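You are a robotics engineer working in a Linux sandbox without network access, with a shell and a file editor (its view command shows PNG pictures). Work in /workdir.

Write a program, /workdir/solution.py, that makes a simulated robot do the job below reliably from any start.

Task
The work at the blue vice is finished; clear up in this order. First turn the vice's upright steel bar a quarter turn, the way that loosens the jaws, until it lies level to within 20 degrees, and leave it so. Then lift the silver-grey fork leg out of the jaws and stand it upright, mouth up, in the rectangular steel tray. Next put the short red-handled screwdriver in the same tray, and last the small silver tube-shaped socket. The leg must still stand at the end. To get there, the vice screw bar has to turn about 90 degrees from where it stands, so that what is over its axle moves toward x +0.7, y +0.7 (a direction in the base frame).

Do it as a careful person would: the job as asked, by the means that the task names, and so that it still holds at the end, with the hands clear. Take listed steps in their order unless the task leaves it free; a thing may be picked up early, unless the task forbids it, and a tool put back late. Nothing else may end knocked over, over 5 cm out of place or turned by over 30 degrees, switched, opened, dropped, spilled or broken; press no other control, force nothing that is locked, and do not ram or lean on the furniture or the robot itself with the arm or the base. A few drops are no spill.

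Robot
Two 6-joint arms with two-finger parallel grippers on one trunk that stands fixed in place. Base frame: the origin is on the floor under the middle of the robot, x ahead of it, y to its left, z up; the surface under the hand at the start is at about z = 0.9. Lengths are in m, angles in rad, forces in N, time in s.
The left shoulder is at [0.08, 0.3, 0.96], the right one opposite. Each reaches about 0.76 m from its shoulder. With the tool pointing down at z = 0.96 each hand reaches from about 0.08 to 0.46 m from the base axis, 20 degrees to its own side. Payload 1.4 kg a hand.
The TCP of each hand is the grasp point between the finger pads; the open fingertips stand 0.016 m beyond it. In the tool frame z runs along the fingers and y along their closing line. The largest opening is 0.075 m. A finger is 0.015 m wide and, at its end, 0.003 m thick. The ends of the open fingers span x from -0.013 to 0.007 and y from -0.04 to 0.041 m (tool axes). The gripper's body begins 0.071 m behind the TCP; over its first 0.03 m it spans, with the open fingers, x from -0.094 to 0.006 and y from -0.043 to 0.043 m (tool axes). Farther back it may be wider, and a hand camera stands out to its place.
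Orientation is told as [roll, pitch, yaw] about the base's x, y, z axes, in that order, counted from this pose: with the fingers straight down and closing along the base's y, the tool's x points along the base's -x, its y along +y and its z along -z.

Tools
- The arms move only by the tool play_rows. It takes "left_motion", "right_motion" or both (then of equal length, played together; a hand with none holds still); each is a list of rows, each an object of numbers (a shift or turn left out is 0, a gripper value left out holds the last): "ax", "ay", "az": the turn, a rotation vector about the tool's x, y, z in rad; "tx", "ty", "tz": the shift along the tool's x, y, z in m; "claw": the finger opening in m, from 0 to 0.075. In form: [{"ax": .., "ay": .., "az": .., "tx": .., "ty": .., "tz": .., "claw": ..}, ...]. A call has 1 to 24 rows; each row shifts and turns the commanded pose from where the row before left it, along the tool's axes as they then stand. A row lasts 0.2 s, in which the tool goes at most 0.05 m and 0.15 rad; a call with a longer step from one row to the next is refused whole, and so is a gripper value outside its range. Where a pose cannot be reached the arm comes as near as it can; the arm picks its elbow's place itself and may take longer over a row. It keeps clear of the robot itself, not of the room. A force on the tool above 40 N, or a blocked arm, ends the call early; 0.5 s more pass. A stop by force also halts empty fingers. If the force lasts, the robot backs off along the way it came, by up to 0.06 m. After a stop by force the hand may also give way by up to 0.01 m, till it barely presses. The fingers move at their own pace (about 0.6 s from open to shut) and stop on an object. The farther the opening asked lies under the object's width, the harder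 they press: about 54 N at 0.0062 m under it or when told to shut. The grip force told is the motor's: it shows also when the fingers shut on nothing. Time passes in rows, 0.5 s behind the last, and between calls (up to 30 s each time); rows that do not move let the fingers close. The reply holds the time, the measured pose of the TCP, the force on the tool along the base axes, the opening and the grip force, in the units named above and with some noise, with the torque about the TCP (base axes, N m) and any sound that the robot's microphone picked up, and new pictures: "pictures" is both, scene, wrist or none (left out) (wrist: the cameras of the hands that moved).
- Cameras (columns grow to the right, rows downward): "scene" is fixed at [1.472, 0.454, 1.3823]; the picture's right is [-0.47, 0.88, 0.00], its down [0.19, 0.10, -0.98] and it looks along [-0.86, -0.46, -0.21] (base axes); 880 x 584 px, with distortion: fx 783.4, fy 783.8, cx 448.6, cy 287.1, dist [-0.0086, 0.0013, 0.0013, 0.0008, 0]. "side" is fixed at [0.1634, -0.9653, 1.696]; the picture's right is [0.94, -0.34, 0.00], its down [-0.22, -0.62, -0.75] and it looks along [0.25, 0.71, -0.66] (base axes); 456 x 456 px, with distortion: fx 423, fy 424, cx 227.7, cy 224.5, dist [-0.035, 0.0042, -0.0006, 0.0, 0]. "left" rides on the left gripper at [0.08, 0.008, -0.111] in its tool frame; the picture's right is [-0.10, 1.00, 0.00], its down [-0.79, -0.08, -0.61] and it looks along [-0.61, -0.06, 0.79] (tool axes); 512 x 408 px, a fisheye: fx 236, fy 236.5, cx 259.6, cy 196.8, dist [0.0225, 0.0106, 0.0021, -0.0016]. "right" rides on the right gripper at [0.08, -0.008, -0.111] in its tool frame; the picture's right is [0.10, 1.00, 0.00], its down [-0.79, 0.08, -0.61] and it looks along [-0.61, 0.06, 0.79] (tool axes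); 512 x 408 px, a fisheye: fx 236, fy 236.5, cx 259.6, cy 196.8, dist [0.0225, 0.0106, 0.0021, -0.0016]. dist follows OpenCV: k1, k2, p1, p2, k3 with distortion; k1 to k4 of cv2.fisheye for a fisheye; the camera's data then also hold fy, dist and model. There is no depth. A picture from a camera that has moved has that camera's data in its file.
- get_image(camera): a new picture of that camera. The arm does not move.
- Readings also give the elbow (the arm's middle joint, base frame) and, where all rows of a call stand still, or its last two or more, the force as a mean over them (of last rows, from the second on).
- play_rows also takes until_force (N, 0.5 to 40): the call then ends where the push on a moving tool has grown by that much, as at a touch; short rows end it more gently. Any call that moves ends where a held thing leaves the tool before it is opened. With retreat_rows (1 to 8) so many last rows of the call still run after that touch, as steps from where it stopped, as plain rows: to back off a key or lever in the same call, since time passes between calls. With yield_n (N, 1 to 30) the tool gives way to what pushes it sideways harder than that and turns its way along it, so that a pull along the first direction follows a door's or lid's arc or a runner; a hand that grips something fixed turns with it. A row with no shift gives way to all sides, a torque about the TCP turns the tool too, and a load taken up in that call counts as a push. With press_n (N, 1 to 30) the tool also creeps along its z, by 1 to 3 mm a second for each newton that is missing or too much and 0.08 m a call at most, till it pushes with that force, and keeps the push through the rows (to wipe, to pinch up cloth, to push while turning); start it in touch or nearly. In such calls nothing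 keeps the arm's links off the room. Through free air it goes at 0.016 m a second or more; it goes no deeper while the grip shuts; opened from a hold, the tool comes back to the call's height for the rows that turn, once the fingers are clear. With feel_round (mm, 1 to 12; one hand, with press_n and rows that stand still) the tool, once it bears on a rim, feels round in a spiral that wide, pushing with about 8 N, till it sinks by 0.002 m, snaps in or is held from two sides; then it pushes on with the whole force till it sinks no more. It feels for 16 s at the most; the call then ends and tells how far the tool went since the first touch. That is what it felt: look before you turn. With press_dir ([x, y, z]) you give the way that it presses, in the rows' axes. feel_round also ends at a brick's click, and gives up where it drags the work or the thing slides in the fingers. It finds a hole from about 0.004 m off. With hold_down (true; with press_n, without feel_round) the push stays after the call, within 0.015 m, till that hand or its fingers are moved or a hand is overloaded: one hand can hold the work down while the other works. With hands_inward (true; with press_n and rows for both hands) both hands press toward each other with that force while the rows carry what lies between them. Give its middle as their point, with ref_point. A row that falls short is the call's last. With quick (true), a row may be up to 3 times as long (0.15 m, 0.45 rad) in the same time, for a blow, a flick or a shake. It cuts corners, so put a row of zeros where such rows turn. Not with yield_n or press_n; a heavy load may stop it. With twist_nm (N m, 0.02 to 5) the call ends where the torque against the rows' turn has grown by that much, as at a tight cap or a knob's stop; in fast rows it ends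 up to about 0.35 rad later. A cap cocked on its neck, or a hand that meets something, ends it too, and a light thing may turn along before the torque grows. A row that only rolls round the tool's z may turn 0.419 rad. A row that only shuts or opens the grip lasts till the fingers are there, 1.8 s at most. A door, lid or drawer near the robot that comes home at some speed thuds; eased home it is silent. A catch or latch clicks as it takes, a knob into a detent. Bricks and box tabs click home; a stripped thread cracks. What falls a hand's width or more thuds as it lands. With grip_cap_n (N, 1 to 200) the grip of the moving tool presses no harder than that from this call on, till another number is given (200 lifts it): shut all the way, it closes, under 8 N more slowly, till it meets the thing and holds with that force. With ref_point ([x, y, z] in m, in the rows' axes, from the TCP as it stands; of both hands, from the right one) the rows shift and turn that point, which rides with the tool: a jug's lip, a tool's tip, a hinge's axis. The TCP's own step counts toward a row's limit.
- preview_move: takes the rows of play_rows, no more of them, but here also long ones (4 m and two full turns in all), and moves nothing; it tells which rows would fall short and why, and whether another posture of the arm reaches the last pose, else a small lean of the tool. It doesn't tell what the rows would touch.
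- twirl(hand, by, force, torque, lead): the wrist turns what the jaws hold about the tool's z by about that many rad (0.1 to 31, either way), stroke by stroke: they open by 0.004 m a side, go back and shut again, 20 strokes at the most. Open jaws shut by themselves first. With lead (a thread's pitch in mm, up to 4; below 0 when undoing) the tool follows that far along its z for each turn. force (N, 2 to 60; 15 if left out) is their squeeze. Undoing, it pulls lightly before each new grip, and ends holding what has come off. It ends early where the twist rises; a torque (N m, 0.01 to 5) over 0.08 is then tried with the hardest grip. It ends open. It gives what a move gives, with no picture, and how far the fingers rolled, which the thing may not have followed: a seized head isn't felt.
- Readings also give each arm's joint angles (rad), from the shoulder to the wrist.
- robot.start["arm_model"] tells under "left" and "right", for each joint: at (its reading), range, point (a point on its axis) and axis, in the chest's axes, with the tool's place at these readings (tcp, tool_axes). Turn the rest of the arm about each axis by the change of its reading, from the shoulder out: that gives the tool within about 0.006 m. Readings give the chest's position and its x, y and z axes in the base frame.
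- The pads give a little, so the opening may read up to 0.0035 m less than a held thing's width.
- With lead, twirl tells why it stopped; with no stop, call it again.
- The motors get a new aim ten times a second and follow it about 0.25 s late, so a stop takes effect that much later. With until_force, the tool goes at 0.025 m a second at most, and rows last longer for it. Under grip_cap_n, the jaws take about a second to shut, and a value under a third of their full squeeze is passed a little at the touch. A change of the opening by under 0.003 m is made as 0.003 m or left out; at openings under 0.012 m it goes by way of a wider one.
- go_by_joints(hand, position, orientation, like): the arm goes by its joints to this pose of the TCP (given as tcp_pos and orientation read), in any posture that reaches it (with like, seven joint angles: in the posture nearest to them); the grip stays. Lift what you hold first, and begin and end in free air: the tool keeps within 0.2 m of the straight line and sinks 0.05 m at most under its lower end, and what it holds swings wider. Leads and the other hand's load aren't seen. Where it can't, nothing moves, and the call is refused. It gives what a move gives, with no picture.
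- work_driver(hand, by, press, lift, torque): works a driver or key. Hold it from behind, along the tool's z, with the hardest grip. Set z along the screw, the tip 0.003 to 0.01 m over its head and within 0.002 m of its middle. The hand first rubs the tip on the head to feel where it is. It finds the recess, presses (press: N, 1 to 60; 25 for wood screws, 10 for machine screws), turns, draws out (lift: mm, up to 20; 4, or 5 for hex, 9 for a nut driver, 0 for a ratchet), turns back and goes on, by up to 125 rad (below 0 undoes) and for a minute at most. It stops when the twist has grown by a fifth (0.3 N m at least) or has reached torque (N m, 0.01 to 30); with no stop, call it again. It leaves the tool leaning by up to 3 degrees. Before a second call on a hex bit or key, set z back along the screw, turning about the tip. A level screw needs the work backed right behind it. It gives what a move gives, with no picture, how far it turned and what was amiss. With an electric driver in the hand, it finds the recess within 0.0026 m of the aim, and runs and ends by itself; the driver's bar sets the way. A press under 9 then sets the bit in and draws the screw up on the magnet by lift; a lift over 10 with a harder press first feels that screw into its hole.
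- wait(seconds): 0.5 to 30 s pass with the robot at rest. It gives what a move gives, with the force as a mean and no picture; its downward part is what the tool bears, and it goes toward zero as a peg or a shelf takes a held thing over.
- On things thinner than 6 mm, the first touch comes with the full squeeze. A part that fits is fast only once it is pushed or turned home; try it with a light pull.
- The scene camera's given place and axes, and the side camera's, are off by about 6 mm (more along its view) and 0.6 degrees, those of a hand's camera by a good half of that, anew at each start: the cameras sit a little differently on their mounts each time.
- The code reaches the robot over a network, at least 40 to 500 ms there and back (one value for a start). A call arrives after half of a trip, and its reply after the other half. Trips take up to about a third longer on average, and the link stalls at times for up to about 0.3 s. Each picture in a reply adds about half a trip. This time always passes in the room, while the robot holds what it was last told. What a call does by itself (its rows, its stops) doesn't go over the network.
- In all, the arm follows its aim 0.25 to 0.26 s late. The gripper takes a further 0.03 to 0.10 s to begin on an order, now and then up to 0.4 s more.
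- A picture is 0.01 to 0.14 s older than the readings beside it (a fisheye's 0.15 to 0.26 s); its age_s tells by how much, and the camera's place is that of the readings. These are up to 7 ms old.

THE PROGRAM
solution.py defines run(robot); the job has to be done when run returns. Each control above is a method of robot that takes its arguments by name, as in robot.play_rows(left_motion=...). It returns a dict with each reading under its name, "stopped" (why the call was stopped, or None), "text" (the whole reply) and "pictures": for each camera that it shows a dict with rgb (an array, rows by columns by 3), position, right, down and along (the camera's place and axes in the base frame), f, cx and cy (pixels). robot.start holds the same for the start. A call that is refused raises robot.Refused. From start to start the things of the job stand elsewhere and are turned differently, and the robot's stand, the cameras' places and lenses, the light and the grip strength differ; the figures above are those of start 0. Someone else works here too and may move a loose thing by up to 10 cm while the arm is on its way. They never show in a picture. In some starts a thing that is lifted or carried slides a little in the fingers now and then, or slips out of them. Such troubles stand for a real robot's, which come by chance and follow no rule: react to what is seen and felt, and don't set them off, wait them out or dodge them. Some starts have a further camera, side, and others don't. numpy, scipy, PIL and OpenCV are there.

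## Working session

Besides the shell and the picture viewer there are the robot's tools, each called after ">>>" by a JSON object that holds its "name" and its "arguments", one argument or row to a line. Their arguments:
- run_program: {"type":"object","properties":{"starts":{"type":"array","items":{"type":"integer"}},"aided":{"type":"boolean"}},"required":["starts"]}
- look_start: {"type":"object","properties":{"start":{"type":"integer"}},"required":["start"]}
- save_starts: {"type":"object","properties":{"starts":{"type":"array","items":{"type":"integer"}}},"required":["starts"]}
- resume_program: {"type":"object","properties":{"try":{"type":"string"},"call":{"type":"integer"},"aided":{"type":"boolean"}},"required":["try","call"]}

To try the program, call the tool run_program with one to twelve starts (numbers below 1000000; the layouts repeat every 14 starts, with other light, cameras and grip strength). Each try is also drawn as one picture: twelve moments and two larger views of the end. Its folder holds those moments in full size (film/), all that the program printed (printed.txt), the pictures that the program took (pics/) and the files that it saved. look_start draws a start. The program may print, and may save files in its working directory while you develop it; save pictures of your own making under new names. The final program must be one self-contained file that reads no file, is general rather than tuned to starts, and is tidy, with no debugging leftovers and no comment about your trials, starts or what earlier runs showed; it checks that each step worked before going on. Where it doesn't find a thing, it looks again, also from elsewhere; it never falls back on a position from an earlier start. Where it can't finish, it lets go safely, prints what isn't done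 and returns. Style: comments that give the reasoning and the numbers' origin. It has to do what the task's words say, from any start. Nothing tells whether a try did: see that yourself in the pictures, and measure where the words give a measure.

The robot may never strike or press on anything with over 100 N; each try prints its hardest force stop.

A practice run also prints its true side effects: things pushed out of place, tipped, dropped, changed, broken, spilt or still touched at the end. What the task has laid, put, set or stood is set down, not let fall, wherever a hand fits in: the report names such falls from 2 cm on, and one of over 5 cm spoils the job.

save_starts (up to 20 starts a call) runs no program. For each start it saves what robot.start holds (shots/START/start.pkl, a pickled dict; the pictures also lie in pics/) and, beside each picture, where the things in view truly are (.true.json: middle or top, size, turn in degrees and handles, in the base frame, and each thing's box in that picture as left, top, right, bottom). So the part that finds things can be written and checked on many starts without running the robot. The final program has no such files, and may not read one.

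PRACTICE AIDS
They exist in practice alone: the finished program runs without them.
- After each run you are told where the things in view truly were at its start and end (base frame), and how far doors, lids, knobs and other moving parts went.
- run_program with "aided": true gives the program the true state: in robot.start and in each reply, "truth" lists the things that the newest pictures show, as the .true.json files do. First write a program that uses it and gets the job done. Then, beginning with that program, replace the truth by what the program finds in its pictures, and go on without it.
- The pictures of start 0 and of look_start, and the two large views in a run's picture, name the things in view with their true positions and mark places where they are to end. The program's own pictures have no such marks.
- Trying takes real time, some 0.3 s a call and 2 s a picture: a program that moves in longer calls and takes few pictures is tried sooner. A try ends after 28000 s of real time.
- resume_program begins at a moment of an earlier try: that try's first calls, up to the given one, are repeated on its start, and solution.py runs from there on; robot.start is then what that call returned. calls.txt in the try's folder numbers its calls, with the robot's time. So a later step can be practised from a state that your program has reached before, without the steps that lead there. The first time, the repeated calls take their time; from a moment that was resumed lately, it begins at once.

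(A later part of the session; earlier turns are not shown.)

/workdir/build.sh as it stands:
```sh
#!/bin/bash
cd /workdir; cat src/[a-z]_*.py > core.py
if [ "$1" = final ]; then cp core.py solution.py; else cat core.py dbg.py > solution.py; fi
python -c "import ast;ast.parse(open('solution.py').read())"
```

>>> {"name": "run_program", "arguments": {
  "starts": [112,113,114,115,116,117,118,119,120,121,122,123]
}}

```text
start 112: the program ran to its end; ended at 301 s after 133 calls; force stops 0; side effects: none; picture: runs/027_start112/film.png
truly, at the start (base frame, m): vice screw bar middle [0.502, -0.049, 0.946], turned to 2250.0 degrees (shut 0.0, open 200.0); fork leg middle [0.566, -0.114, 1.124], turned -45.0 degrees; small steel tray top [0.518, -0.366, 0.904], turned 83.0 degrees; red screwdriver middle [0.394, -0.617, 0.912], turned -89.0 degrees; small steel tray middle [0.518, -0.366, 0.916], turned 83.0 degrees; 16 mm socket middle [0.31, -0.533, 0.916], turned -96.0 degrees; spare battery middle [0.495, -0.707, 0.97], turned -135.0 degrees; spare battery release key middle [0.457, -0.745, 0.959], turned to -0.0 degrees (shut 0.0, open 12.0); battery charger middle [0.495, -0.707, 0.926], turned -135.0 degrees; left workbench drawer middle [0.512, -0.471, 0.778], slid to 0.0 (shut 0.0, open 0.415); new oil seal middle [0.566, 0.396, 0.755], turned -45.0 degrees; new oil seal middle [0.601, 0.361, 0.755], turned -45.0 degrees; dust seal middle [0.608, 0.438, 0.756], turned -45.0 degrees
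truly, at the end (base frame, m): vice screw bar middle [0.501, -0.048, 0.946], turned to 2331.7 degrees (shut 0.0, open 200.0); fork leg middle [0.6, -0.333, 1.066], turned -69.0 degrees; small steel tray top [0.518, -0.366, 0.904], turned 83.0 degrees; red screwdriver middle [0.482, -0.367, 0.915], turned -20.0 degrees; small steel tray middle [0.518, -0.366, 0.916], turned 83.0 degrees; 16 mm socket middle [0.47, -0.399, 0.92], turned -128.0 degrees; vice jaw middle [0.553, -0.101, 0.97], slid to 0.0389 (shut 0.0, open 0.08); left workbench drawer middle [0.512, -0.471, 0.778], slid to 0.0 (shut 0.0, open 0.415)
truly, parts that move: vice screw bar turns from 0 (shut) to 200 (open) degrees: 2250 at the start, 2250 to 2331.7 on the way, 2331.7 at the end; spare battery release key turns from 0 (shut) to 12 (open) degrees: -0 at the start, -0 to -0 on the way, -0 at the end; left workbench drawer slides from 0 (shut) to 415 (open) mm: 0 at the start, 0 to 0 on the way, 0 at the end; vice jaw slides from 0 (shut) to 80 (open) mm: 37.5 at the start, 37.5 to 38.9 on the way, 38.9 at the end
Done.

start 113: the program ran to its end; ended at 274 s after 120 calls; force stops 0; side effects: none; picture: runs/027_start113/film.png
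truly, at the start (base frame, m): vice screw bar middle [0.389, 0.27, 0.946], turned to 2250.0 degrees (shut 0.0, open 200.0); fork leg middle [0.481, 0.27, 1.124], turned 0.0 degrees; small steel tray top [0.64, 0.041, 0.904], turned 75.0 degrees; red screwdriver middle [0.674, -0.192, 0.912], turned -13.0 degrees; small steel tray middle [0.64, 0.041, 0.916], turned 75.0 degrees; 16 mm socket middle [0.62, -0.381, 0.916], turned 118.0 degrees; vice jaw middle [0.464, 0.27, 0.97], slid to 0.0375 (shut 0.0, open 0.08); oil bottle cap middle [0.46, 0.68, 0.935], turned -20.0 degrees; fork oil bottle middle [0.46, 0.68, 0.845], turned -20.0 degrees; new oil seal middle [0.17, 0.63, 0.755], turned 0.0 degrees; open grease tub middle [0.58, 0.68, 0.768], turned 0.0 degrees; new oil seal middle [0.12, 0.63, 0.755], turned 0.0 degrees; dust seal middle [0.175, 0.69, 0.756], turned 0.0 degrees; dust seal middle [0.12, 0.69, 0.756], turned 0.0 degrees; fork cap bolt middle [0.17, 0.745, 0.761], turned 0.0 degrees; left workbench drawer middle [0.695, -0.021, 0.778], slid to 0.0 (shut 0.0, open 0.415)
truly, at the end (base frame, m): vice screw bar middle [0.388, 0.27, 0.946], turned to 2334.9 degrees (shut 0.0, open 200.0); fork leg middle [0.701, 0.064, 1.066], turned -16.0 degrees; small steel tray top [0.64, 0.041, 0.904], turned 75.0 degrees; red screwdriver middle [0.593, 0.054, 0.915], turned 43.0 degrees; small steel tray middle [0.64, 0.041, 0.916], turned 75.0 degrees; 16 mm socket middle [0.627, 0.003, 0.92], turned 156.0 degrees; vice jaw middle [0.463, 0.27, 0.97], slid to 0.0389 (shut 0.0, open 0.08)
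truly, parts that move: vice screw bar turns from 0 (shut) to 200 (open) degrees: 2250 at the start, 2250 to 2334.9 on the way, 2334.9 at the end; vice jaw slides from 0 (shut) to 80 (open) mm: 37.5 at the start, 37.5 to 38.9 on the way, 38.9 at the end; left workbench drawer slides from 0 (shut) to 415 (open) mm: 0 at the start, 0 to 0 on the way, 0 at the end; spare battery release key turns from 0 (shut) to 12 (open) degrees: -0 at the start, -0 to -0 on the way, -0 at the end; right workbench drawer slides from 0 (shut) to 415 (open) mm: 0 at the start, 0 to 0 on the way, 0 at the end
Done.

start 114: the program ran to its end; ended at 345 s after 132 calls; force stops 0; side effects: none; picture: runs/027_start114/film.png
truly, at the start (base frame, m): vice screw bar middle [0.431, -0.049, 0.946], turned to 2250.0 degrees (shut 0.0, open 200.0); fork leg middle [0.496, -0.114, 1.124], turned -45.0 degrees; small steel tray top [0.486, -0.392, 0.904], turned 28.0 degrees; red screwdriver middle [0.319, -0.563, 0.912], turned -19.0 degrees; small steel tray middle [0.486, -0.392, 0.916], turned 28.0 degrees; 16 mm socket middle [0.163, -0.694, 0.916], turned 70.0 degrees; spare battery middle [0.424, -0.707, 0.97], turned -135.0 degrees; battery charger middle [0.424, -0.707, 0.926], turned -135.0 degrees; spare battery release key middle [0.386, -0.745, 0.959], turned to -0.0 degrees (shut 0.0, open 12.0); left workbench drawer middle [0.442, -0.471, 0.778], slid to 0.0 (shut 0.0, open 0.415); new oil seal middle [0.495, 0.396, 0.755], turned -45.0 degrees; new oil seal middle [0.53, 0.361, 0.755], turned -45.0 degrees; dust seal middle [0.537, 0.438, 0.756], turned -45.0 degrees; dust seal middle [0.576, 0.4, 0.756], turned -45.0 degrees; fork cap bolt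 middle [0.576, 0.477, 0.761], turned -45.0 degrees; fork cap bolt middle [0.612, 0.442, 0.761], turned -45.0 degrees
truly, at the end (base frame, m): vice screw bar middle [0.43, -0.048, 0.946], turned to 2334.6 degrees (shut 0.0, open 200.0); fork leg middle [0.555, -0.435, 1.066], turned -83.0 degrees; small steel tray top [0.486, -0.392, 0.904], turned 28.0 degrees; red screwdriver middle [0.462, -0.365, 0.915], turned -62.0 degrees; small steel tray middle [0.486, -0.392, 0.916], turned 28.0 degrees; 16 mm socket middle [0.494, -0.322, 0.92], turned 170.0 degrees; vice jaw middle [0.483, -0.101, 0.97], slid to 0.0389 (shut 0.0, open 0.08); left workbench drawer middle [0.442, -0.471, 0.778], slid to 0.0 (shut 0.0, open 0.415); spare battery middle [0.424, -0.707, 0.97], turned -135.0 degrees; battery charger middle [0.424, -0.707, 0.926], turned -135.0 degrees
truly, parts that move: vice screw bar turns from 0 (shut) to 200 (open) degrees: 2250 at the start, 2250 to 2334.6 on the way, 2334.6 at the end; spare battery release key turns from 0 (shut) to 12 (open) degrees: -0 at the start, -0 to -0 on the way, -0 at the end; left workbench drawer slides from 0 (shut) to 415 (open) mm: 0 at the start, 0 to 0 on the way, 0 at the end; vice jaw slides from 0 (shut) to 80 (open) mm: 37.5 at the start, 37.5 to 38.9 on the way, 38.9 at the end; right workbench drawer slides from 0 (shut) to 415 (open) mm: 0 at the start, 0 to 0 on the way, 0 at the end
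Done.

start 115: the program ran to its end; ended at 291 s after 119 calls; force stops 0; side effects: none; picture: runs/027_start115/film.png
truly, at the start (base frame, m): vice screw bar middle [0.439, 0.22, 0.946], turned to 2250.0 degrees (shut 0.0, open 200.0); fork leg middle [0.531, 0.22, 1.124], turned 0.0 degrees; small steel tray top [0.683, -0.034, 0.904], turned 172.0 degrees; red screwdriver middle [0.694, -0.403, 0.912], turned -67.0 degrees; small steel tray middle [0.683, -0.034, 0.916], turned 172.0 degrees; 16 mm socket middle [0.668, -0.238, 0.916], turned 26.0 degrees; vice jaw middle [0.514, 0.22, 0.97], slid to 0.0375 (shut 0.0, open 0.08); new oil seal middle [0.22, 0.58, 0.755], turned 0.0 degrees; new oil seal middle [0.17, 0.58, 0.755], turned 0.0 degrees; dust seal middle [0.225, 0.64, 0.756], turned 0.0 degrees; dust seal middle [0.17, 0.64, 0.756], turned 0.0 degrees; oil bottle cap middle [0.51, 0.63, 0.935], turned -20.0 degrees; fork oil bottle middle [0.51, 0.63, 0.845], turned -20.0 degrees; fork cap bolt middle [0.22, 0.695, 0.761], turned 0.0 degrees; left workbench drawer middle [0.745, -0.071, 0.778], slid to 0.0 (shut 0.0, open 0.415); fork cap bolt middle [0.17, 0.695, 0.761], turned 0.0 degrees
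truly, at the end (base frame, m): vice screw bar middle [0.438, 0.22, 0.946], turned to 2335.2 degrees (shut 0.0, open 200.0); fork leg middle [0.651, 0.049, 1.066], turned -15.0 degrees; small steel tray top [0.679, -0.035, 0.904], turned 170.0 degrees; red screwdriver middle [0.675, -0.082, 0.915], turned 11.0 degrees; small steel tray middle [0.679, -0.035, 0.916], turned 170.0 degrees; 16 mm socket middle [0.671, -0.24, 0.916], turned 26.0 degrees; vice jaw middle [0.513, 0.22, 0.97], slid to 0.0389 (shut 0.0, open 0.08); new oil seal middle [0.22, 0.58, 0.755], turned 0.0 degrees; new oil seal middle [0.17, 0.58, 0.755], turned 0.0 degrees
truly, parts that move: vice screw bar turns from 0 (shut) to 200 (open) degrees: 2250 at the start, 2250 to 2335.2 on the way, 2335.2 at the end; vice jaw slides from 0 (shut) to 80 (open) mm: 37.5 at the start, 37.5 to 38.9 on the way, 38.9 at the end; left workbench drawer slides from 0 (shut) to 415 (open) mm: 0 at the start, 0 to 0 on the way, 0 at the end; spare battery release key turns from 0 (shut) to 12 (open) degrees: -0 at the start, -0 to -0 on the way, -0 at the end; right workbench drawer slides from 0 (shut) to 415 (open) mm: 0 at the start, 0 to 0 on the way, 0 at the end
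Stopped, as the socket is caught under something. Not done: put the socket in the tray, pass the last check.

start 116: the program ran to its end; ended at 295 s after 139 calls; force stops 0; side effects: none; picture: runs/027_start116/film.png
truly, at the start (base frame, m): vice screw bar middle [0.389, 0.27, 0.946], turned to 2250.0 degrees (shut 0.0, open 200.0); fork leg middle [0.481, 0.27, 1.124], turned 0.0 degrees; small steel tray top [0.662, 0.03, 0.904], turned -107.0 degrees; red screwdriver middle [0.557, -0.359, 0.912], turned -50.0 degrees; small steel tray middle [0.662, 0.03, 0.916], turned -107.0 degrees; 16 mm socket middle [0.559, -0.233, 0.916], turned -97.0 degrees; vice jaw middle [0.464, 0.27, 0.97], slid to 0.0375 (shut 0.0, open 0.08); oil bottle cap middle [0.46, 0.68, 0.935], turned -20.0 degrees; fork oil bottle middle [0.46, 0.68, 0.845], turned -20.0 degrees; new oil seal middle [0.17, 0.63, 0.755], turned 0.0 degrees; open grease tub middle [0.58, 0.68, 0.768], turned 0.0 degrees; new oil seal middle [0.12, 0.63, 0.755], turned 0.0 degrees; dust seal middle [0.175, 0.69, 0.756], turned 0.0 degrees; dust seal middle [0.12, 0.69, 0.756], turned 0.0 degrees; fork cap bolt middle [0.17, 0.745, 0.761], turned 0.0 degrees; left workbench drawer middle [0.695, -0.021, 0.778], slid to 0.0 (shut 0.0, open 0.415)
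truly, at the end (base frame, m): vice screw bar middle [0.388, 0.27, 0.946], turned to 2338.0 degrees (shut 0.0, open 200.0); fork leg middle [0.692, 0.065, 1.066], turned -17.0 degrees; small steel tray top [0.662, 0.03, 0.904], turned -107.0 degrees; red screwdriver middle [0.601, 0.048, 0.915], turned 54.0 degrees; small steel tray middle [0.662, 0.03, 0.916], turned -107.0 degrees; 16 mm socket middle [0.634, -0.002, 0.92], turned -69.0 degrees; vice jaw middle [0.463, 0.27, 0.97], slid to 0.039 (shut 0.0, open 0.08)
truly, parts that move: vice screw bar turns from 0 (shut) to 200 (open) degrees: 2250 at the start, 2250 to 2338 on the way, 2338 at the end; vice jaw slides from 0 (shut) to 80 (open) mm: 37.5 at the start, 37.5 to 39 on the way, 39 at the end; left workbench drawer slides from 0 (shut) to 415 (open) mm: 0 at the start, 0 to 0 on the way, 0 at the end; right workbench drawer slides from 0 (shut) to 415 (open) mm: 0 at the start, 0 to 0 on the way, 0 at the end; spare battery release key turns from 0 (shut) to 12 (open) degrees: -0 at the start, -0 to -0 on the way, -0 at the end
Done.

start 117: the program ran to its end; ended at 326 s after 124 calls; force stops 0; side effects: none; picture: runs/027_start117/film.png
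truly, at the start (base frame, m): vice screw bar middle [0.389, 0.27, 0.946], turned to 2250.0 degrees (shut 0.0, open 200.0); fork leg middle [0.481, 0.27, 1.124], turned 0.0 degrees; small steel tray top [0.611, 0.041, 0.904], turned -80.0 degrees; red screwdriver middle [0.605, -0.307, 0.912], turned 165.0 degrees; small steel tray middle [0.611, 0.041, 0.916], turned -80.0 degrees; 16 mm socket middle [0.518, -0.316, 0.916], turned 172.0 degrees; vice jaw middle [0.464, 0.27, 0.97], slid to 0.0375 (shut 0.0, open 0.08); oil bottle cap middle [0.46, 0.68, 0.935], turned -20.0 degrees; fork oil bottle middle [0.46, 0.68, 0.845], turned -20.0 degrees; new oil seal middle [0.17, 0.63, 0.755], turned 0.0 degrees; open grease tub middle [0.58, 0.68, 0.768], turned 0.0 degrees; new oil seal middle [0.12, 0.63, 0.755], turned 0.0 degrees; dust seal middle [0.175, 0.69, 0.756], turned 0.0 degrees; dust seal middle [0.12, 0.69, 0.756], turned 0.0 degrees; fork cap bolt middle [0.17, 0.745, 0.761], turned 0.0 degrees; left workbench drawer middle [0.695, -0.021, 0.778], slid to 0.0 (shut 0.0, open 0.415)
truly, at the end (base frame, m): vice screw bar middle [0.388, 0.27, 0.946], turned to 2335.9 degrees (shut 0.0, open 200.0); fork leg middle [0.681, 0.092, 1.066], turned -14.0 degrees; small steel tray top [0.611, 0.041, 0.904], turned -80.0 degrees; red screwdriver middle [0.556, 0.017, 0.915], turned -156.0 degrees; small steel tray middle [0.611, 0.041, 0.916], turned -80.0 degrees; 16 mm socket middle [0.529, 0.062, 0.92], turned -154.0 degrees; vice jaw middle [0.463, 0.27, 0.97], slid to 0.0389 (shut 0.0, open 0.08)
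truly, parts that move: vice screw bar turns from 0 (shut) to 200 (open) degrees: 2250 at the start, 2250 to 2335.9 on the way, 2335.9 at the end; vice jaw slides from 0 (shut) to 80 (open) mm: 37.5 at the start, 37.5 to 38.9 on the way, 38.9 at the end; left workbench drawer slides from 0 (shut) to 415 (open) mm: 0 at the start, 0 to 0 on the way, 0 at the end; spare battery release key turns from 0 (shut) to 12 (open) degrees: -0 at the start, -0 to -0 on the way, -0 at the end; right workbench drawer slides from 0 (shut) to 415 (open) mm: 0 at the start, 0 to 0 on the way, 0 at the end
Done.

start 118: the program ran to its end; ended at 253 s after 123 calls; force stops 0; side effects: none; picture: runs/027_start118/film.png
truly, at the start (base frame, m): vice screw bar middle [0.389, 0.27, 0.946], turned to 2250.0 degrees (shut 0.0, open 200.0); fork leg middle [0.481, 0.27, 1.124], turned 0.0 degrees; small steel tray top [0.625, 0.085, 0.904], turned -81.0 degrees; red screwdriver middle [0.623, -0.208, 0.912], turned 136.0 degrees; small steel tray middle [0.625, 0.085, 0.916], turned -81.0 degrees; 16 mm socket middle [0.54, -0.272, 0.916], turned 105.0 degrees; vice jaw middle [0.464, 0.27, 0.97], slid to 0.0375 (shut 0.0, open 0.08); oil bottle cap middle [0.46, 0.68, 0.935], turned -20.0 degrees; fork oil bottle middle [0.46, 0.68, 0.845], turned -20.0 degrees; open grease tub middle [0.58, 0.68, 0.768], turned 0.0 degrees; new oil seal middle [0.12, 0.63, 0.755], turned 0.0 degrees; dust seal middle [0.175, 0.69, 0.756], turned 0.0 degrees; dust seal middle [0.12, 0.69, 0.756], turned 0.0 degrees; left workbench drawer middle [0.695, -0.021, 0.778], slid to 0.0 (shut 0.0, open 0.415); degreaser bottle trigger middle [0.693, 0.68, 0.975], turned to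 -0.0 degrees (shut 0.0, open 20.0); wire brush middle [0.695, -0.591, 0.92], turned 0.0 degrees
truly, at the end (base frame, m): vice screw bar middle [0.388, 0.27, 0.946], turned to 2334.9 degrees (shut 0.0, open 200.0); fork leg middle [0.694, 0.134, 1.066], turned -11.0 degrees; small steel tray top [0.625, 0.085, 0.904], turned -81.0 degrees; red screwdriver middle [0.567, 0.039, 0.915], turned -138.0 degrees; small steel tray middle [0.625, 0.085, 0.916], turned -81.0 degrees; 16 mm socket middle [0.537, 0.105, 0.92], turned 128.0 degrees; vice jaw middle [0.463, 0.27, 0.97], slid to 0.0389 (shut 0.0, open 0.08)
truly, parts that move: vice screw bar turns from 0 (shut) to 200 (open) degrees: 2250 at the start, 2250 to 2334.9 on the way, 2334.9 at the end; vice jaw slides from 0 (shut) to 80 (open) mm: 37.5 at the start, 37.5 to 38.9 on the way, 38.9 at the end; left workbench drawer slides from 0 (shut) to 415 (open) mm: 0 at the start, 0 to 0 on the way, 0 at the end; degreaser bottle trigger turns from 0 (shut) to 20 (open) degrees: -0 at the start, -0 to -0 on the way, -0 at the end; spare battery release key turns from 0 (shut) to 12 (open) degrees: -0 at the start, -0 to -0 on the way, -0 at the end; right workbench drawer slides from 0 (shut) to 415 (open) mm: 0 at the start, 0 to 0 on the way, 0 at the end
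Done.

start 119: the program ran to its end; ended at 270 s after 124 calls; force stops 0; side effects: none; picture: runs/027_start119/film.png
truly, at the start (base frame, m): vice screw bar middle [0.389, 0.27, 0.946], turned to 2250.0 degrees (shut 0.0, open 200.0); fork leg middle [0.481, 0.27, 1.124], turned 0.0 degrees; small steel tray top [0.624, 0.043, 0.904], turned 73.0 degrees; red screwdriver middle [0.642, -0.218, 0.912], turned 140.0 degrees; small steel tray middle [0.624, 0.043, 0.916], turned 73.0 degrees; 16 mm socket middle [0.525, -0.402, 0.916], turned 172.0 degrees; vice jaw middle [0.464, 0.27, 0.97], slid to 0.0375 (shut 0.0, open 0.08); fork oil bottle middle [0.46, 0.68, 0.845], turned -20.0 degrees; new oil seal middle [0.17, 0.63, 0.755], turned 0.0 degrees; open grease tub middle [0.58, 0.68, 0.768], turned 0.0 degrees; new oil seal middle [0.12, 0.63, 0.755], turned 0.0 degrees; dust seal middle [0.175, 0.69, 0.756], turned 0.0 degrees; dust seal middle [0.12, 0.69, 0.756], turned 0.0 degrees; fork cap bolt middle [0.17, 0.745, 0.761], turned 0.0 degrees; left workbench drawer middle [0.695, -0.021, 0.778], slid to 0.0 (shut 0.0, open 0.415); degreaser bottle trigger middle [0.693, 0.68, 0.975], turned to -0.0 degrees (shut 0.0, open 20.0)
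truly, at the end (base frame, m): vice screw bar middle [0.388, 0.27, 0.946], turned to 2333.9 degrees (shut 0.0, open 200.0); fork leg middle [0.715, 0.061, 1.066], turned -16.0 degrees; small steel tray top [0.624, 0.043, 0.904], turned 73.0 degrees; red screwdriver middle [0.555, 0.035, 0.915], turned -149.0 degrees; small steel tray middle [0.624, 0.043, 0.916], turned 73.0 degrees; 16 mm socket middle [0.623, 0.0, 0.92], turned -137.0 degrees; vice jaw middle [0.463, 0.27, 0.97], slid to 0.0389 (shut 0.0, open 0.08)
truly, parts that move: vice screw bar turns from 0 (shut) to 200 (open) degrees: 2250 at the start, 2250 to 2333.9 on the way, 2333.9 at the end; vice jaw slides from 0 (shut) to 80 (open) mm: 37.5 at the start, 37.5 to 38.9 on the way, 38.9 at the end; left workbench drawer slides from 0 (shut) to 415 (open) mm: 0 at the start, 0 to 0 on the way, 0 at the end; degreaser bottle trigger turns from 0 (shut) to 20 (open) degrees: -0 at the start, -0 to -0 on the way, -0 at the end; spare battery release key turns from 0 (shut) to 12 (open) degrees: -0 at the start, -0 to -0 on the way, -0 at the end; right workbench drawer slides from 0 (shut) to 415 (open) mm: 0 at the start, 0 to 0 on the way, 0 at the end
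Done.

start 120: the program ran to its end; ended at 306 s after 145 calls; force stops 0; side effects: none; picture: runs/027_start120/film.png
truly, at the start (base frame, m): vice screw bar middle [0.439, 0.22, 0.946], turned to 2250.0 degrees (shut 0.0, open 200.0); fork leg middle [0.531, 0.22, 1.124], turned 0.0 degrees; small steel tray top [0.683, 0.017, 0.904], turned -86.0 degrees; red screwdriver middle [0.716, -0.257, 0.912], turned 5.0 degrees; small steel tray middle [0.683, 0.017, 0.916], turned -86.0 degrees; 16 mm socket middle [0.677, -0.415, 0.916], turned -61.0 degrees; vice jaw middle [0.514, 0.22, 0.97], slid to 0.0375 (shut 0.0, open 0.08); new oil seal middle [0.22, 0.58, 0.755], turned 0.0 degrees; new oil seal middle [0.17, 0.58, 0.755], turned 0.0 degrees; dust seal middle [0.225, 0.64, 0.756], turned 0.0 degrees; dust seal middle [0.17, 0.64, 0.756], turned 0.0 degrees; oil bottle cap middle [0.51, 0.63, 0.935], turned -20.0 degrees; fork oil bottle middle [0.51, 0.63, 0.845], turned -20.0 degrees; fork cap bolt middle [0.22, 0.695, 0.761], turned 0.0 degrees; left workbench drawer middle [0.745, -0.071, 0.778], slid to 0.0 (shut 0.0, open 0.415); fork cap bolt middle [0.17, 0.695, 0.761], turned 0.0 degrees
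truly, at the end (base frame, m): vice screw bar middle [0.438, 0.22, 0.946], turned to 2334.5 degrees (shut 0.0, open 200.0); fork leg middle [0.686, 0.055, 1.066], turned -12.0 degrees; small steel tray top [0.683, 0.017, 0.904], turned -86.0 degrees; red screwdriver middle [0.635, -0.006, 0.915], turned 2.0 degrees; small steel tray middle [0.683, 0.017, 0.916], turned -86.0 degrees; 16 mm socket middle [0.595, 0.043, 0.92], turned -39.0 degrees; vice jaw middle [0.513, 0.22, 0.97], slid to 0.0389 (shut 0.0, open 0.08)
truly, parts that move: vice screw bar turns from 0 (shut) to 200 (open) degrees: 2250 at the start, 2250 to 2334.5 on the way, 2334.5 at the end; vice jaw slides from 0 (shut) to 80 (open) mm: 37.5 at the start, 37.5 to 38.9 on the way, 38.9 at the end; left workbench drawer slides from 0 (shut) to 415 (open) mm: 0 at the start, 0 to 0 on the way, 0 at the end; spare battery release key turns from 0 (shut) to 12 (open) degrees: -0 at the start, -0 to -0 on the way, -0 at the end; right workbench drawer slides from 0 (shut) to 415 (open) mm: 0 at the start, 0 to 0 on the way, 0 at the end
Done.

start 121: the program ran to its end; ended at 315 s after 144 calls; force stops 0; side effects: none; picture: runs/027_start121/film.png
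truly, at the start (base frame, m): vice screw bar middle [0.339, 0.27, 0.946], turned to 2250.0 degrees (shut 0.0, open 200.0); fork leg middle [0.431, 0.27, 1.124], turned 0.0 degrees; small steel tray top [0.55, 0.001, 0.904], turned 93.0 degrees; red screwdriver middle [0.629, -0.224, 0.912], turned 33.0 degrees; small steel tray middle [0.55, 0.001, 0.916], turned 93.0 degrees; 16 mm socket middle [0.479, -0.231, 0.916], turned -51.0 degrees; vice jaw middle [0.414, 0.27, 0.97], slid to 0.0375 (shut 0.0, open 0.08); oil bottle cap middle [0.41, 0.68, 0.935], turned -20.0 degrees; fork oil bottle middle [0.41, 0.68, 0.845], turned -20.0 degrees; open grease tub middle [0.53, 0.68, 0.768], turned 0.0 degrees; new oil seal middle [0.12, 0.63, 0.755], turned 0.0 degrees; degreaser bottle trigger middle [0.643, 0.68, 0.975], turned to -0.0 degrees (shut 0.0, open 20.0); dust seal middle [0.125, 0.69, 0.756], turned 0.0 degrees; new oil seal middle [0.07, 0.63, 0.755], turned 0.0 degrees; degreaser bottle middle [0.68, 0.68, 0.885], turned 0.0 degrees; dust seal middle [0.07, 0.69, 0.756], turned 0.0 degrees
truly, at the end (base frame, m): vice screw bar middle [0.338, 0.27, 0.946], turned to 2336.8 degrees (shut 0.0, open 200.0); fork leg middle [0.623, 0.048, 1.066], turned -19.0 degrees; small steel tray top [0.55, 0.001, 0.904], turned 93.0 degrees; red screwdriver middle [0.531, -0.01, 0.915], turned -6.0 degrees; small steel tray middle [0.55, 0.001, 0.916], turned 93.0 degrees; 16 mm socket middle [0.49, 0.044, 0.92], turned 9.0 degrees; vice jaw middle [0.413, 0.27, 0.97], slid to 0.0389 (shut 0.0, open 0.08)
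truly, parts that move: vice screw bar turns from 0 (shut) to 200 (open) degrees: 2250 at the start, 2250 to 2336.8 on the way, 2336.8 at the end; vice jaw slides from 0 (shut) to 80 (open) mm: 37.5 at the start, 37.5 to 38.9 on the way, 38.9 at the end; degreaser bottle trigger turns from 0 (shut) to 20 (open) degrees: -0 at the start, -0 to -0 on the way, -0 at the end; left workbench drawer slides from 0 (shut) to 415 (open) mm: 0 at the start, 0 to 0 on the way, 0 at the end; right workbench drawer slides from 0 (shut) to 415 (open) mm: 0 at the start, 0 to 0 on the way, 0 at the end; spare battery release key turns from 0 (shut) to 12 (open) degrees: -0 at the start, -0 to -0 on the way, -0 at the end
Done.

start 122: the program ran to its end; ended at 256 s after 123 calls; force stops 0; side effects: none; picture: runs/027_start122/film.png
truly, at the start (base frame, m): vice screw bar middle [0.339, 0.27, 0.946], turned to 2250.0 degrees (shut 0.0, open 200.0); fork leg middle [0.431, 0.27, 1.124], turned 0.0 degrees; small steel tray top [0.555, 0.054, 0.904], turned 5.0 degrees; red screwdriver middle [0.639, -0.34, 0.912], turned -46.0 degrees; small steel tray middle [0.555, 0.054, 0.916], turned 5.0 degrees; 16 mm socket middle [0.517, -0.183, 0.916], turned -68.0 degrees; vice jaw middle [0.414, 0.27, 0.97], slid to 0.0375 (shut 0.0, open 0.08); oil bottle cap middle [0.41, 0.68, 0.935], turned -20.0 degrees; fork oil bottle middle [0.41, 0.68, 0.845], turned -20.0 degrees; open grease tub middle [0.53, 0.68, 0.768], turned 0.0 degrees; new oil seal middle [0.12, 0.63, 0.755], turned 0.0 degrees; degreaser bottle trigger middle [0.643, 0.68, 0.975], turned to -0.0 degrees (shut 0.0, open 20.0); left workbench drawer middle [0.645, -0.021, 0.778],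 slid to 0.0 (shut 0.0, open 0.415); dust seal middle [0.125, 0.69, 0.756], turned 0.0 degrees; new oil seal middle [0.07, 0.63, 0.755], turned 0.0 degrees; wire brush middle [0.645, -0.591, 0.92], turned 0.0 degrees
truly, at the end (base frame, m): vice screw bar middle [0.338, 0.27, 0.946], turned to 2337.0 degrees (shut 0.0, open 200.0); fork leg middle [0.586, 0.13, 1.066], turned -14.0 degrees; small steel tray top [0.555, 0.054, 0.904], turned 5.0 degrees; red screwdriver middle [0.557, 0.018, 0.915], turned 28.0 degrees; small steel tray middle [0.555, 0.054, 0.916], turned 5.0 degrees; 16 mm socket middle [0.513, 0.066, 0.92], turned -71.0 degrees; vice jaw middle [0.413, 0.27, 0.97], slid to 0.039 (shut 0.0, open 0.08)
truly, parts that move: vice screw bar turns from 0 (shut) to 200 (open) degrees: 2250 at the start, 2250 to 2337 on the way, 2337 at the end; vice jaw slides from 0 (shut) to 80 (open) mm: 37.5 at the start, 37.5 to 39 on the way, 39 at the end; degreaser bottle trigger turns from 0 (shut) to 20 (open) degrees: -0 at the start, -0 to -0 on the way, -0 at the end; left workbench drawer slides from 0 (shut) to 415 (open) mm: 0 at the start, 0 to 0 on the way, 0 at the end; spare battery release key turns from 0 (shut) to 12 (open) degrees: -0 at the start, -0 to -0 on the way, -0 at the end; right workbench drawer slides from 0 (shut) to 415 (open) mm: 0 at the start, 0 to 0 on the way, 0 at the end
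Done.

start 123: the program ran to its end; ended at 272 s after 122 calls; force stops 0; side effects: none; picture: runs/027_start123/film.png
truly, at the start (base frame, m): vice screw bar middle [0.339, 0.27, 0.946], turned to 2250.0 degrees (shut 0.0, open 200.0); fork leg middle [0.431, 0.27, 1.124], turned 0.0 degrees; small steel tray top [0.61, 0.065, 0.904], turned 18.0 degrees; red screwdriver middle [0.581, -0.223, 0.912], turned -46.0 degrees; small steel tray middle [0.61, 0.065, 0.916], turned 18.0 degrees; 16 mm socket middle [0.574, -0.413, 0.916], turned 169.0 degrees; vice jaw middle [0.414, 0.27, 0.97], slid to 0.0375 (shut 0.0, open 0.08); oil bottle cap middle [0.41, 0.68, 0.935], turned -20.0 degrees; fork oil bottle middle [0.41, 0.68, 0.845], turned -20.0 degrees; open grease tub middle [0.53, 0.68, 0.768], turned 0.0 degrees; new oil seal middle [0.12, 0.63, 0.755], turned 0.0 degrees; degreaser bottle trigger middle [0.643, 0.68, 0.975], turned to -0.0 degrees (shut 0.0, open 20.0); left workbench drawer middle [0.645, -0.021, 0.778], slid to 0.0 (shut 0.0, open 0.415); dust seal middle [0.125, 0.69, 0.756], turned 0.0 degrees; new oil seal middle [0.07, 0.63, 0.755], turned 0.0 degrees; wire brush middle [0.645, -0.591, 0.92], turned 0.0 degrees
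truly, at the end (base frame, m): vice screw bar middle [0.338, 0.27, 0.946], turned to 2339.8 degrees (shut 0.0, open 200.0); fork leg middle [0.623, 0.147, 1.066], turned -11.0 degrees; small steel tray top [0.61, 0.065, 0.904], turned 18.0 degrees; red screwdriver middle [0.625, 0.023, 0.915], turned 31.0 degrees; small steel tray middle [0.61, 0.065, 0.916], turned 18.0 degrees; 16 mm socket middle [0.566, 0.08, 0.92], turned -152.0 degrees; vice jaw middle [0.413, 0.27, 0.97], slid to 0.039 (shut 0.0, open 0.08)
truly, parts that move: vice screw bar turns from 0 (shut) to 200 (open) degrees: 2250 at the start, 2250 to 2339.8 on the way, 2339.8 at the end; vice jaw slides from 0 (shut) to 80 (open) mm: 37.5 at the start, 37.5 to 39 on the way, 39 at the end; degreaser bottle trigger turns from 0 (shut) to 20 (open) degrees: -0 at the start, -0 to -0 on the way, -0 at the end; left workbench drawer slides from 0 (shut) to 415 (open) mm: 0 at the start, 0 to 0 on the way, 0 at the end; spare battery release key turns from 0 (shut) to 12 (open) degrees: -0 at the start, -0 to -0 on the way, -0 at the end; right workbench drawer slides from 0 (shut) to 415 (open) mm: 0 at the start, 0 to 0 on the way, 0 at the end; bottom tool chest drawer slides from 0 (shut) to 215 (open) mm: 0 at the start, 0 to 0 on the way, 0 at the end
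Done.
```

View /workdir/runs/027_start115/film.png

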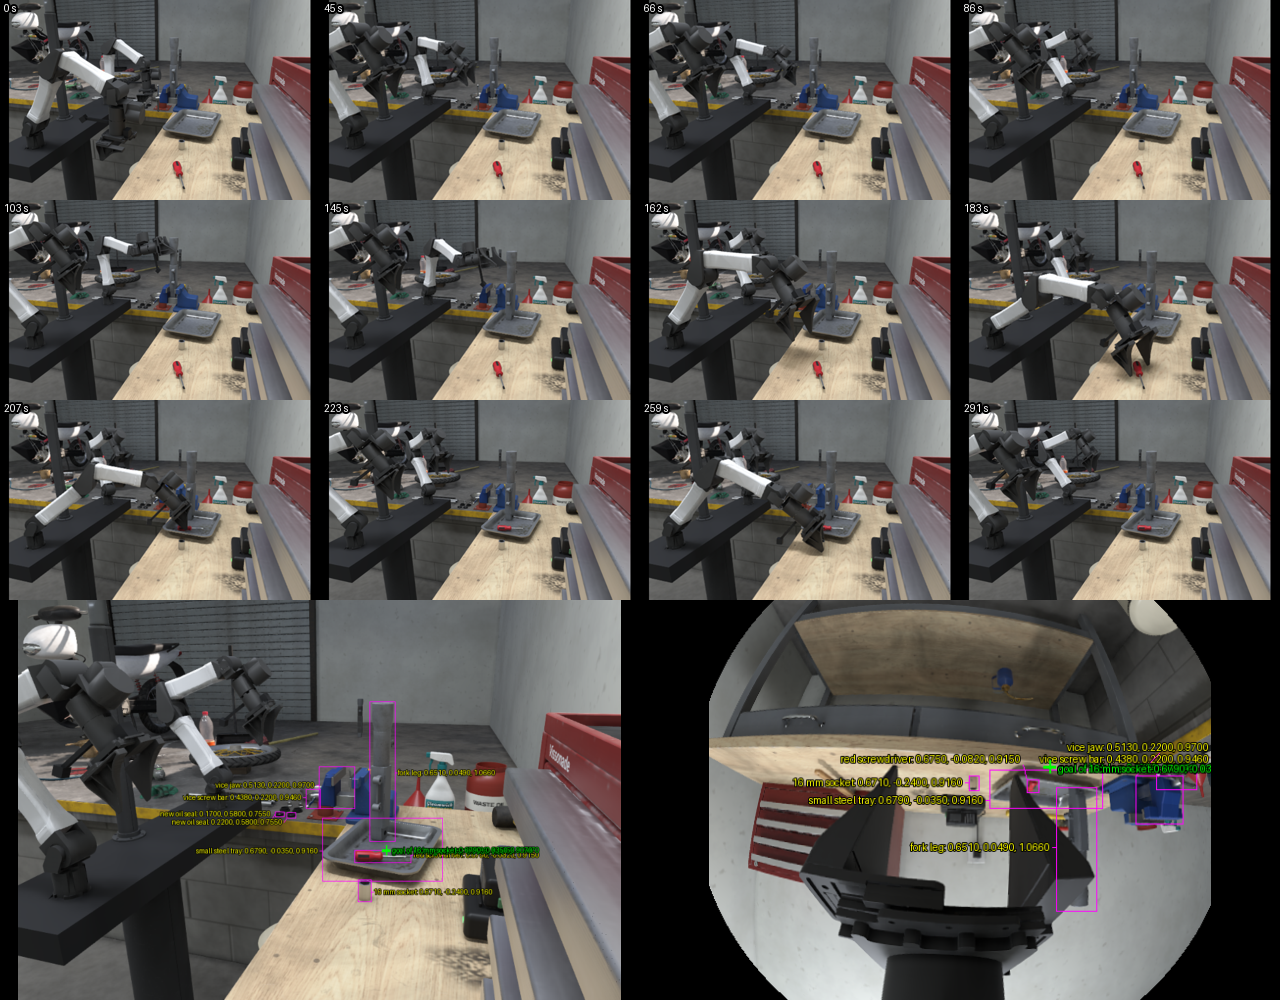

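```bash
cd /workdir && tail -32 runs/027_start115/calls.txt | tr '\n' ';'; ls runs/027_start115/pics | grep png | tail -22 | tr '\n' ' '; grep -E "grip<take|lift<|<lift" runs/0{13,18}_start3*/dbg.txt runs/022_start45/dbg.txt 2>/dev/null | cut -c1-150
```

```text
88 234.0 s play_rows;89 234.4 s get_image;90 235.0 s get_image;91 236.3 s play_rows;92 237.5 s play_rows;93 241.3 s play_rows;94 242.8 s play_rows;95 244.3 s play_rows;96 244.7 s get_image;97 245.3 s get_image;98 246.5 s play_rows;99 247.8 s play_rows;100 251.8 s play_rows;101 253.3 s play_rows;102 254.8 s play_rows;103 257.2 s play_rows;104 258.7 s play_rows;105 260.0 s play_rows;106 262.5 s play_rows;107 264.6 s play_rows;108 266.5 s play_rows;109 268.0 s play_rows;110 269.5 s play_rows;111 271.8 s play_rows;112 273.8 s play_rows;113 275.7 s play_rows;114 278.0 s play_rows;115 280.9 s play_rows;116 283.6 s play_rows;117 284.9 s play_rows;118 287.4 s play_rows;119 290.9 s play_rows;065_left.png 066_right.png 070_scene.png 071_side.png 072_left.png 073_right.png 084_scene.png 085_side.png 086_left.png 087_right.png 099_scene.png 100_side.png 101_left.png 102_right.png 105_scene.png 106_side.png 107_left.png 108_right.png 112_scene.png 113_side.png 114_left.png 115_right.png runs/013_start3/dbg.txt: 66 r grip<take n1 true (681,-383,921) lag (-2,-1,-7) [ 0.1  1.  -0. ] w23.4 el0.82  
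runs/013_start3/dbg.txt: 97 r grip<take n1 true (663,-243,919) lag (1,-1,-3) [-0.1  0.1  0.3] w21.8 el1.35  
runs/018_start30/dbg.txt: 69 r grip<take n1 true (296,-553,920) lag (0,-0,-3) [0.4 0.1 0.1] w22.6 el2.17  
runs/018_start30/dbg.txt: 70 r lift<fetch n8 true (280,-541,957) lag (-3,-0,19) [-0.5 -0.6  0.2] w0.0 el2.11 STOP stopped in row 6 (right hand): the h
runs/018_start30/dbg.txt: 91 r grip<take n1 true (285,-542,919) lag (0,2,-2) [0.5 0.2 0. ] w21.5 el2.25  
runs/018_start30/dbg.txt: 92 r lift<fetch n8 true (266,-526,971) lag (2,-3,5) [-0.9 -0.9  0.4] w21.5 el2.13  
runs/018_start30/dbg.txt:120 r grip<take n1 true (162,-695,923) lag (3,0,-6) [ 0.5 -0.4 -0. ] w21.8 el1.70  
runs/018_start30/dbg.txt:121 r lift<fetch n8 true (156,-672,972) lag (0,-2,8) [-1.  -0.2  0.1] w21.8 el1.63  
runs/018_start31/dbg.txt: 72 r grip<take n1 true (618,-394,920) lag (-0,-2,-4) [-0.   0.2 -0.1] w21.4 el0.88  
runs/018_start31/dbg.txt: 73 r lift<fetch n8 true (607,-374,979) lag (0,-1,-2) [-0.3 -0.2 -0.3] w21.4 el0.62  
runs/018_start31/dbg.txt: 99 r grip<take n1 true (661,-240,921) lag (0,-0,-5) [-0.3  0.5  0.1] w21.9 el1.33  
runs/018_start31/dbg.txt:100 r lift<fetch n8 true (637,-243,958) lag (1,1,19) [ 0.2 -2.1  0. ] w21.9 el1.32  
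runs/018_start33/dbg.txt: 58 r grip<take n1 true (629,-311,920) lag (2,-2,-4) [-0.   0.1  0.2] w22.4 el1.30  
runs/018_start33/dbg.txt: 59 r lift<fetch n8 true (607,-304,961) lag (3,2,16) [ 0.  -2.  -0.4] w22.4 el1.26  
runs/018_start33/dbg.txt: 86 r grip<take n1 true (518,-316,922) lag (2,1,-6) [0.1 0.5 0.2] w21.8 el1.88  
runs/018_start33/dbg.txt: 87 r lift<fetch n20 true (585,-318,927) lag (3,2,-0) [ 0.   0.  -0.1] w21.8 el1.51  
runs/018_start33/dbg.txt: 88 r lift<fetch n8 true (563,-316,968) lag (3,0,14) [ 0.  -1.5 -0.2] w21.8 el1.46  
runs/018_start35/dbg.txt: 58 r grip<take n1 true (656,-228,921) lag (3,-1,-4) [-0.   0.2  0.3] w21.4 el0.94  
runs/018_start35/dbg.txt: 59 r lift<fetch n8 true (632,-223,961) lag (2,2,16) [ 0.3 -1.9 -0.2] w21.4 el0.90  
runs/018_start35/dbg.txt: 87 r grip<take n1 true (520,-396,918) lag (2,-2,-2) [-0. -0. -0.] w22.1 el1.99  
runs/018_start35/dbg.txt: 88 r lift<fetch n18 true (578,-397,923) lag (3,0,-1) [-0.1 -0.2 -0.3] w22.1 el1.69  
runs/018_start35/dbg.txt: 89 r lift<fetch n7 true (556,-392,967) lag (3,-1,12) [-0.3 -1.7 -0.4] w22.1 el1.66  
runs/018_start36/dbg.txt: 58 r grip<take n1 true (684,-261,921) lag (-0,1,-5) [0.  0.5 0. ] w22.7 el0.86  
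runs/018_start36/dbg.txt: 59 r lift<fetch n8 true (661,-264,962) lag (2,0,17) [ 0.1 -1.9 -0. ] w22.7 el0.84  
runs/018_start36/dbg.txt: 89 r grip<take n1 true (673,-418,921) lag (1,2,-6) [0.2 0.6 0.1] w21.8 el1.05  
runs/018_start36/dbg.txt: 90 r lift<fetch n8 true (648,-416,960) lag (3,-1,19) [-0.5 -2.2  0.3] w21.8 el1.05  
runs/018_start39/dbg.txt: 57 r grip<take n1 true (565,-208,921) lag (-1,-1,-6) [-0.   1.1  0. ] w22.5 el1.56  
runs/018_start39/dbg.txt: 58 r lift<fetch n8 true (543,-199,965) lag (2,1,13) [ 0.1 -1.8 -0.2] w22.5 el1.47  
runs/018_start39/dbg.txt: 99 r grip<take n1 true (571,-368,919) lag (2,2,-3) [ 0.2 -0.1 -0.1] w22.1 el1.72  
runs/018_start39/dbg.txt:100 r lift<fetch n8 true (547,-367,963) lag (1,-1,13) [-0.3 -1.7  0.3] w22.1 el1.68  
runs/022_start45/dbg.txt: 59 r grip<take n1 true (687,-384,920) lag (-3,-2,-8) [0.1 1.4 0.1] w23.0 el0.81  
runs/022_start45/dbg.txt: 60 r lift<fetch n8 true (666,-375,961) lag (1,2,17) [-0.3 -1.9 -0.2] w23.0 el0.76  
runs/022_start45/dbg.txt: 61 r settle<lift n3 true (667,-372,970) lag (2,0,14) [-0.4 -1.7 -0.3] w23.0 el0.78  
runs/022_start45/dbg.txt: 89 r grip<take n1 true (669,-245,921) lag (2,-1,-5) [ 0.1  0.2 -0.1] w22.1 el1.32  
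runs/022_start45/dbg.txt: 90 r lift<fetch n8 true (645,-246,963) lag (1,-2,14) [ 0.1 -1.6 -0.1] w22.1 el1.31  
runs/022_start45/dbg.txt: 91 r settle<lift n3 true (646,-246,971) lag (1,-2,12) [ 0.2 -1.6  0. ] w22.1 el1.31  
```

```bash
cd /workdir && cp solution.py tmp/final_v1.py && ./build.sh
```

```text
(no output)
```

>>> {"name": "run_program", "arguments": {
  "starts": [115],
  "aided": true
}}

```text
start 115: the program ran to its end; ended at 342 s after 144 calls; force stops 0; side effects: none; picture: runs/028_start115/film.png
truly, at the start (base frame, m): vice screw bar middle [0.439, 0.22, 0.946], turned to 2250.0 degrees (shut 0.0, open 200.0); fork leg middle [0.531, 0.22, 1.124], turned 0.0 degrees; small steel tray top [0.683, -0.034, 0.904], turned 172.0 degrees; red screwdriver middle [0.694, -0.403, 0.912], turned -67.0 degrees; small steel tray middle [0.683, -0.034, 0.916], turned 172.0 degrees; 16 mm socket middle [0.668, -0.238, 0.916], turned 26.0 degrees; vice jaw middle [0.514, 0.22, 0.97], slid to 0.0375 (shut 0.0, open 0.08); new oil seal middle [0.22, 0.58, 0.755], turned 0.0 degrees; new oil seal middle [0.17, 0.58, 0.755], turned 0.0 degrees; dust seal middle [0.225, 0.64, 0.756], turned 0.0 degrees; dust seal middle [0.17, 0.64, 0.756], turned 0.0 degrees; oil bottle cap middle [0.51, 0.63, 0.935], turned -20.0 degrees; fork oil bottle middle [0.51, 0.63, 0.845], turned -20.0 degrees; fork cap bolt middle [0.22, 0.695, 0.761], turned 0.0 degrees; left workbench drawer middle [0.745, -0.071, 0.778], slid to 0.0 (shut 0.0, open 0.415); fork cap bolt middle [0.17, 0.695, 0.761], turned 0.0 degrees
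truly, at the end (base frame, m): vice screw bar middle [0.438, 0.22, 0.946], turned to 2336.3 degrees (shut 0.0, open 200.0); fork leg middle [0.651, 0.049, 1.066], turned -16.0 degrees; small steel tray top [0.683, -0.034, 0.904], turned 172.0 degrees; red screwdriver middle [0.679, -0.081, 0.915], turned 14.0 degrees; small steel tray middle [0.683, -0.034, 0.916], turned 172.0 degrees; 16 mm socket middle [0.643, -0.047, 0.92], turned 58.0 degrees; vice jaw middle [0.513, 0.22, 0.97], slid to 0.0389 (shut 0.0, open 0.08)
truly, parts that move: vice screw bar turns from 0 (shut) to 200 (open) degrees: 2250 at the start, 2250 to 2336.3 on the way, 2336.3 at the end; vice jaw slides from 0 (shut) to 80 (open) mm: 37.5 at the start, 37.5 to 38.9 on the way, 38.9 at the end; left workbench drawer slides from 0 (shut) to 415 (open) mm: 0 at the start, 0 to 0 on the way, 0 at the end; spare battery release key turns from 0 (shut) to 12 (open) degrees: -0 at the start, -0 to -0 on the way, -0 at the end; right workbench drawer slides from 0 (shut) to 415 (open) mm: 0 at the start, 0 to 0 on the way, 0 at the end
Done.
```

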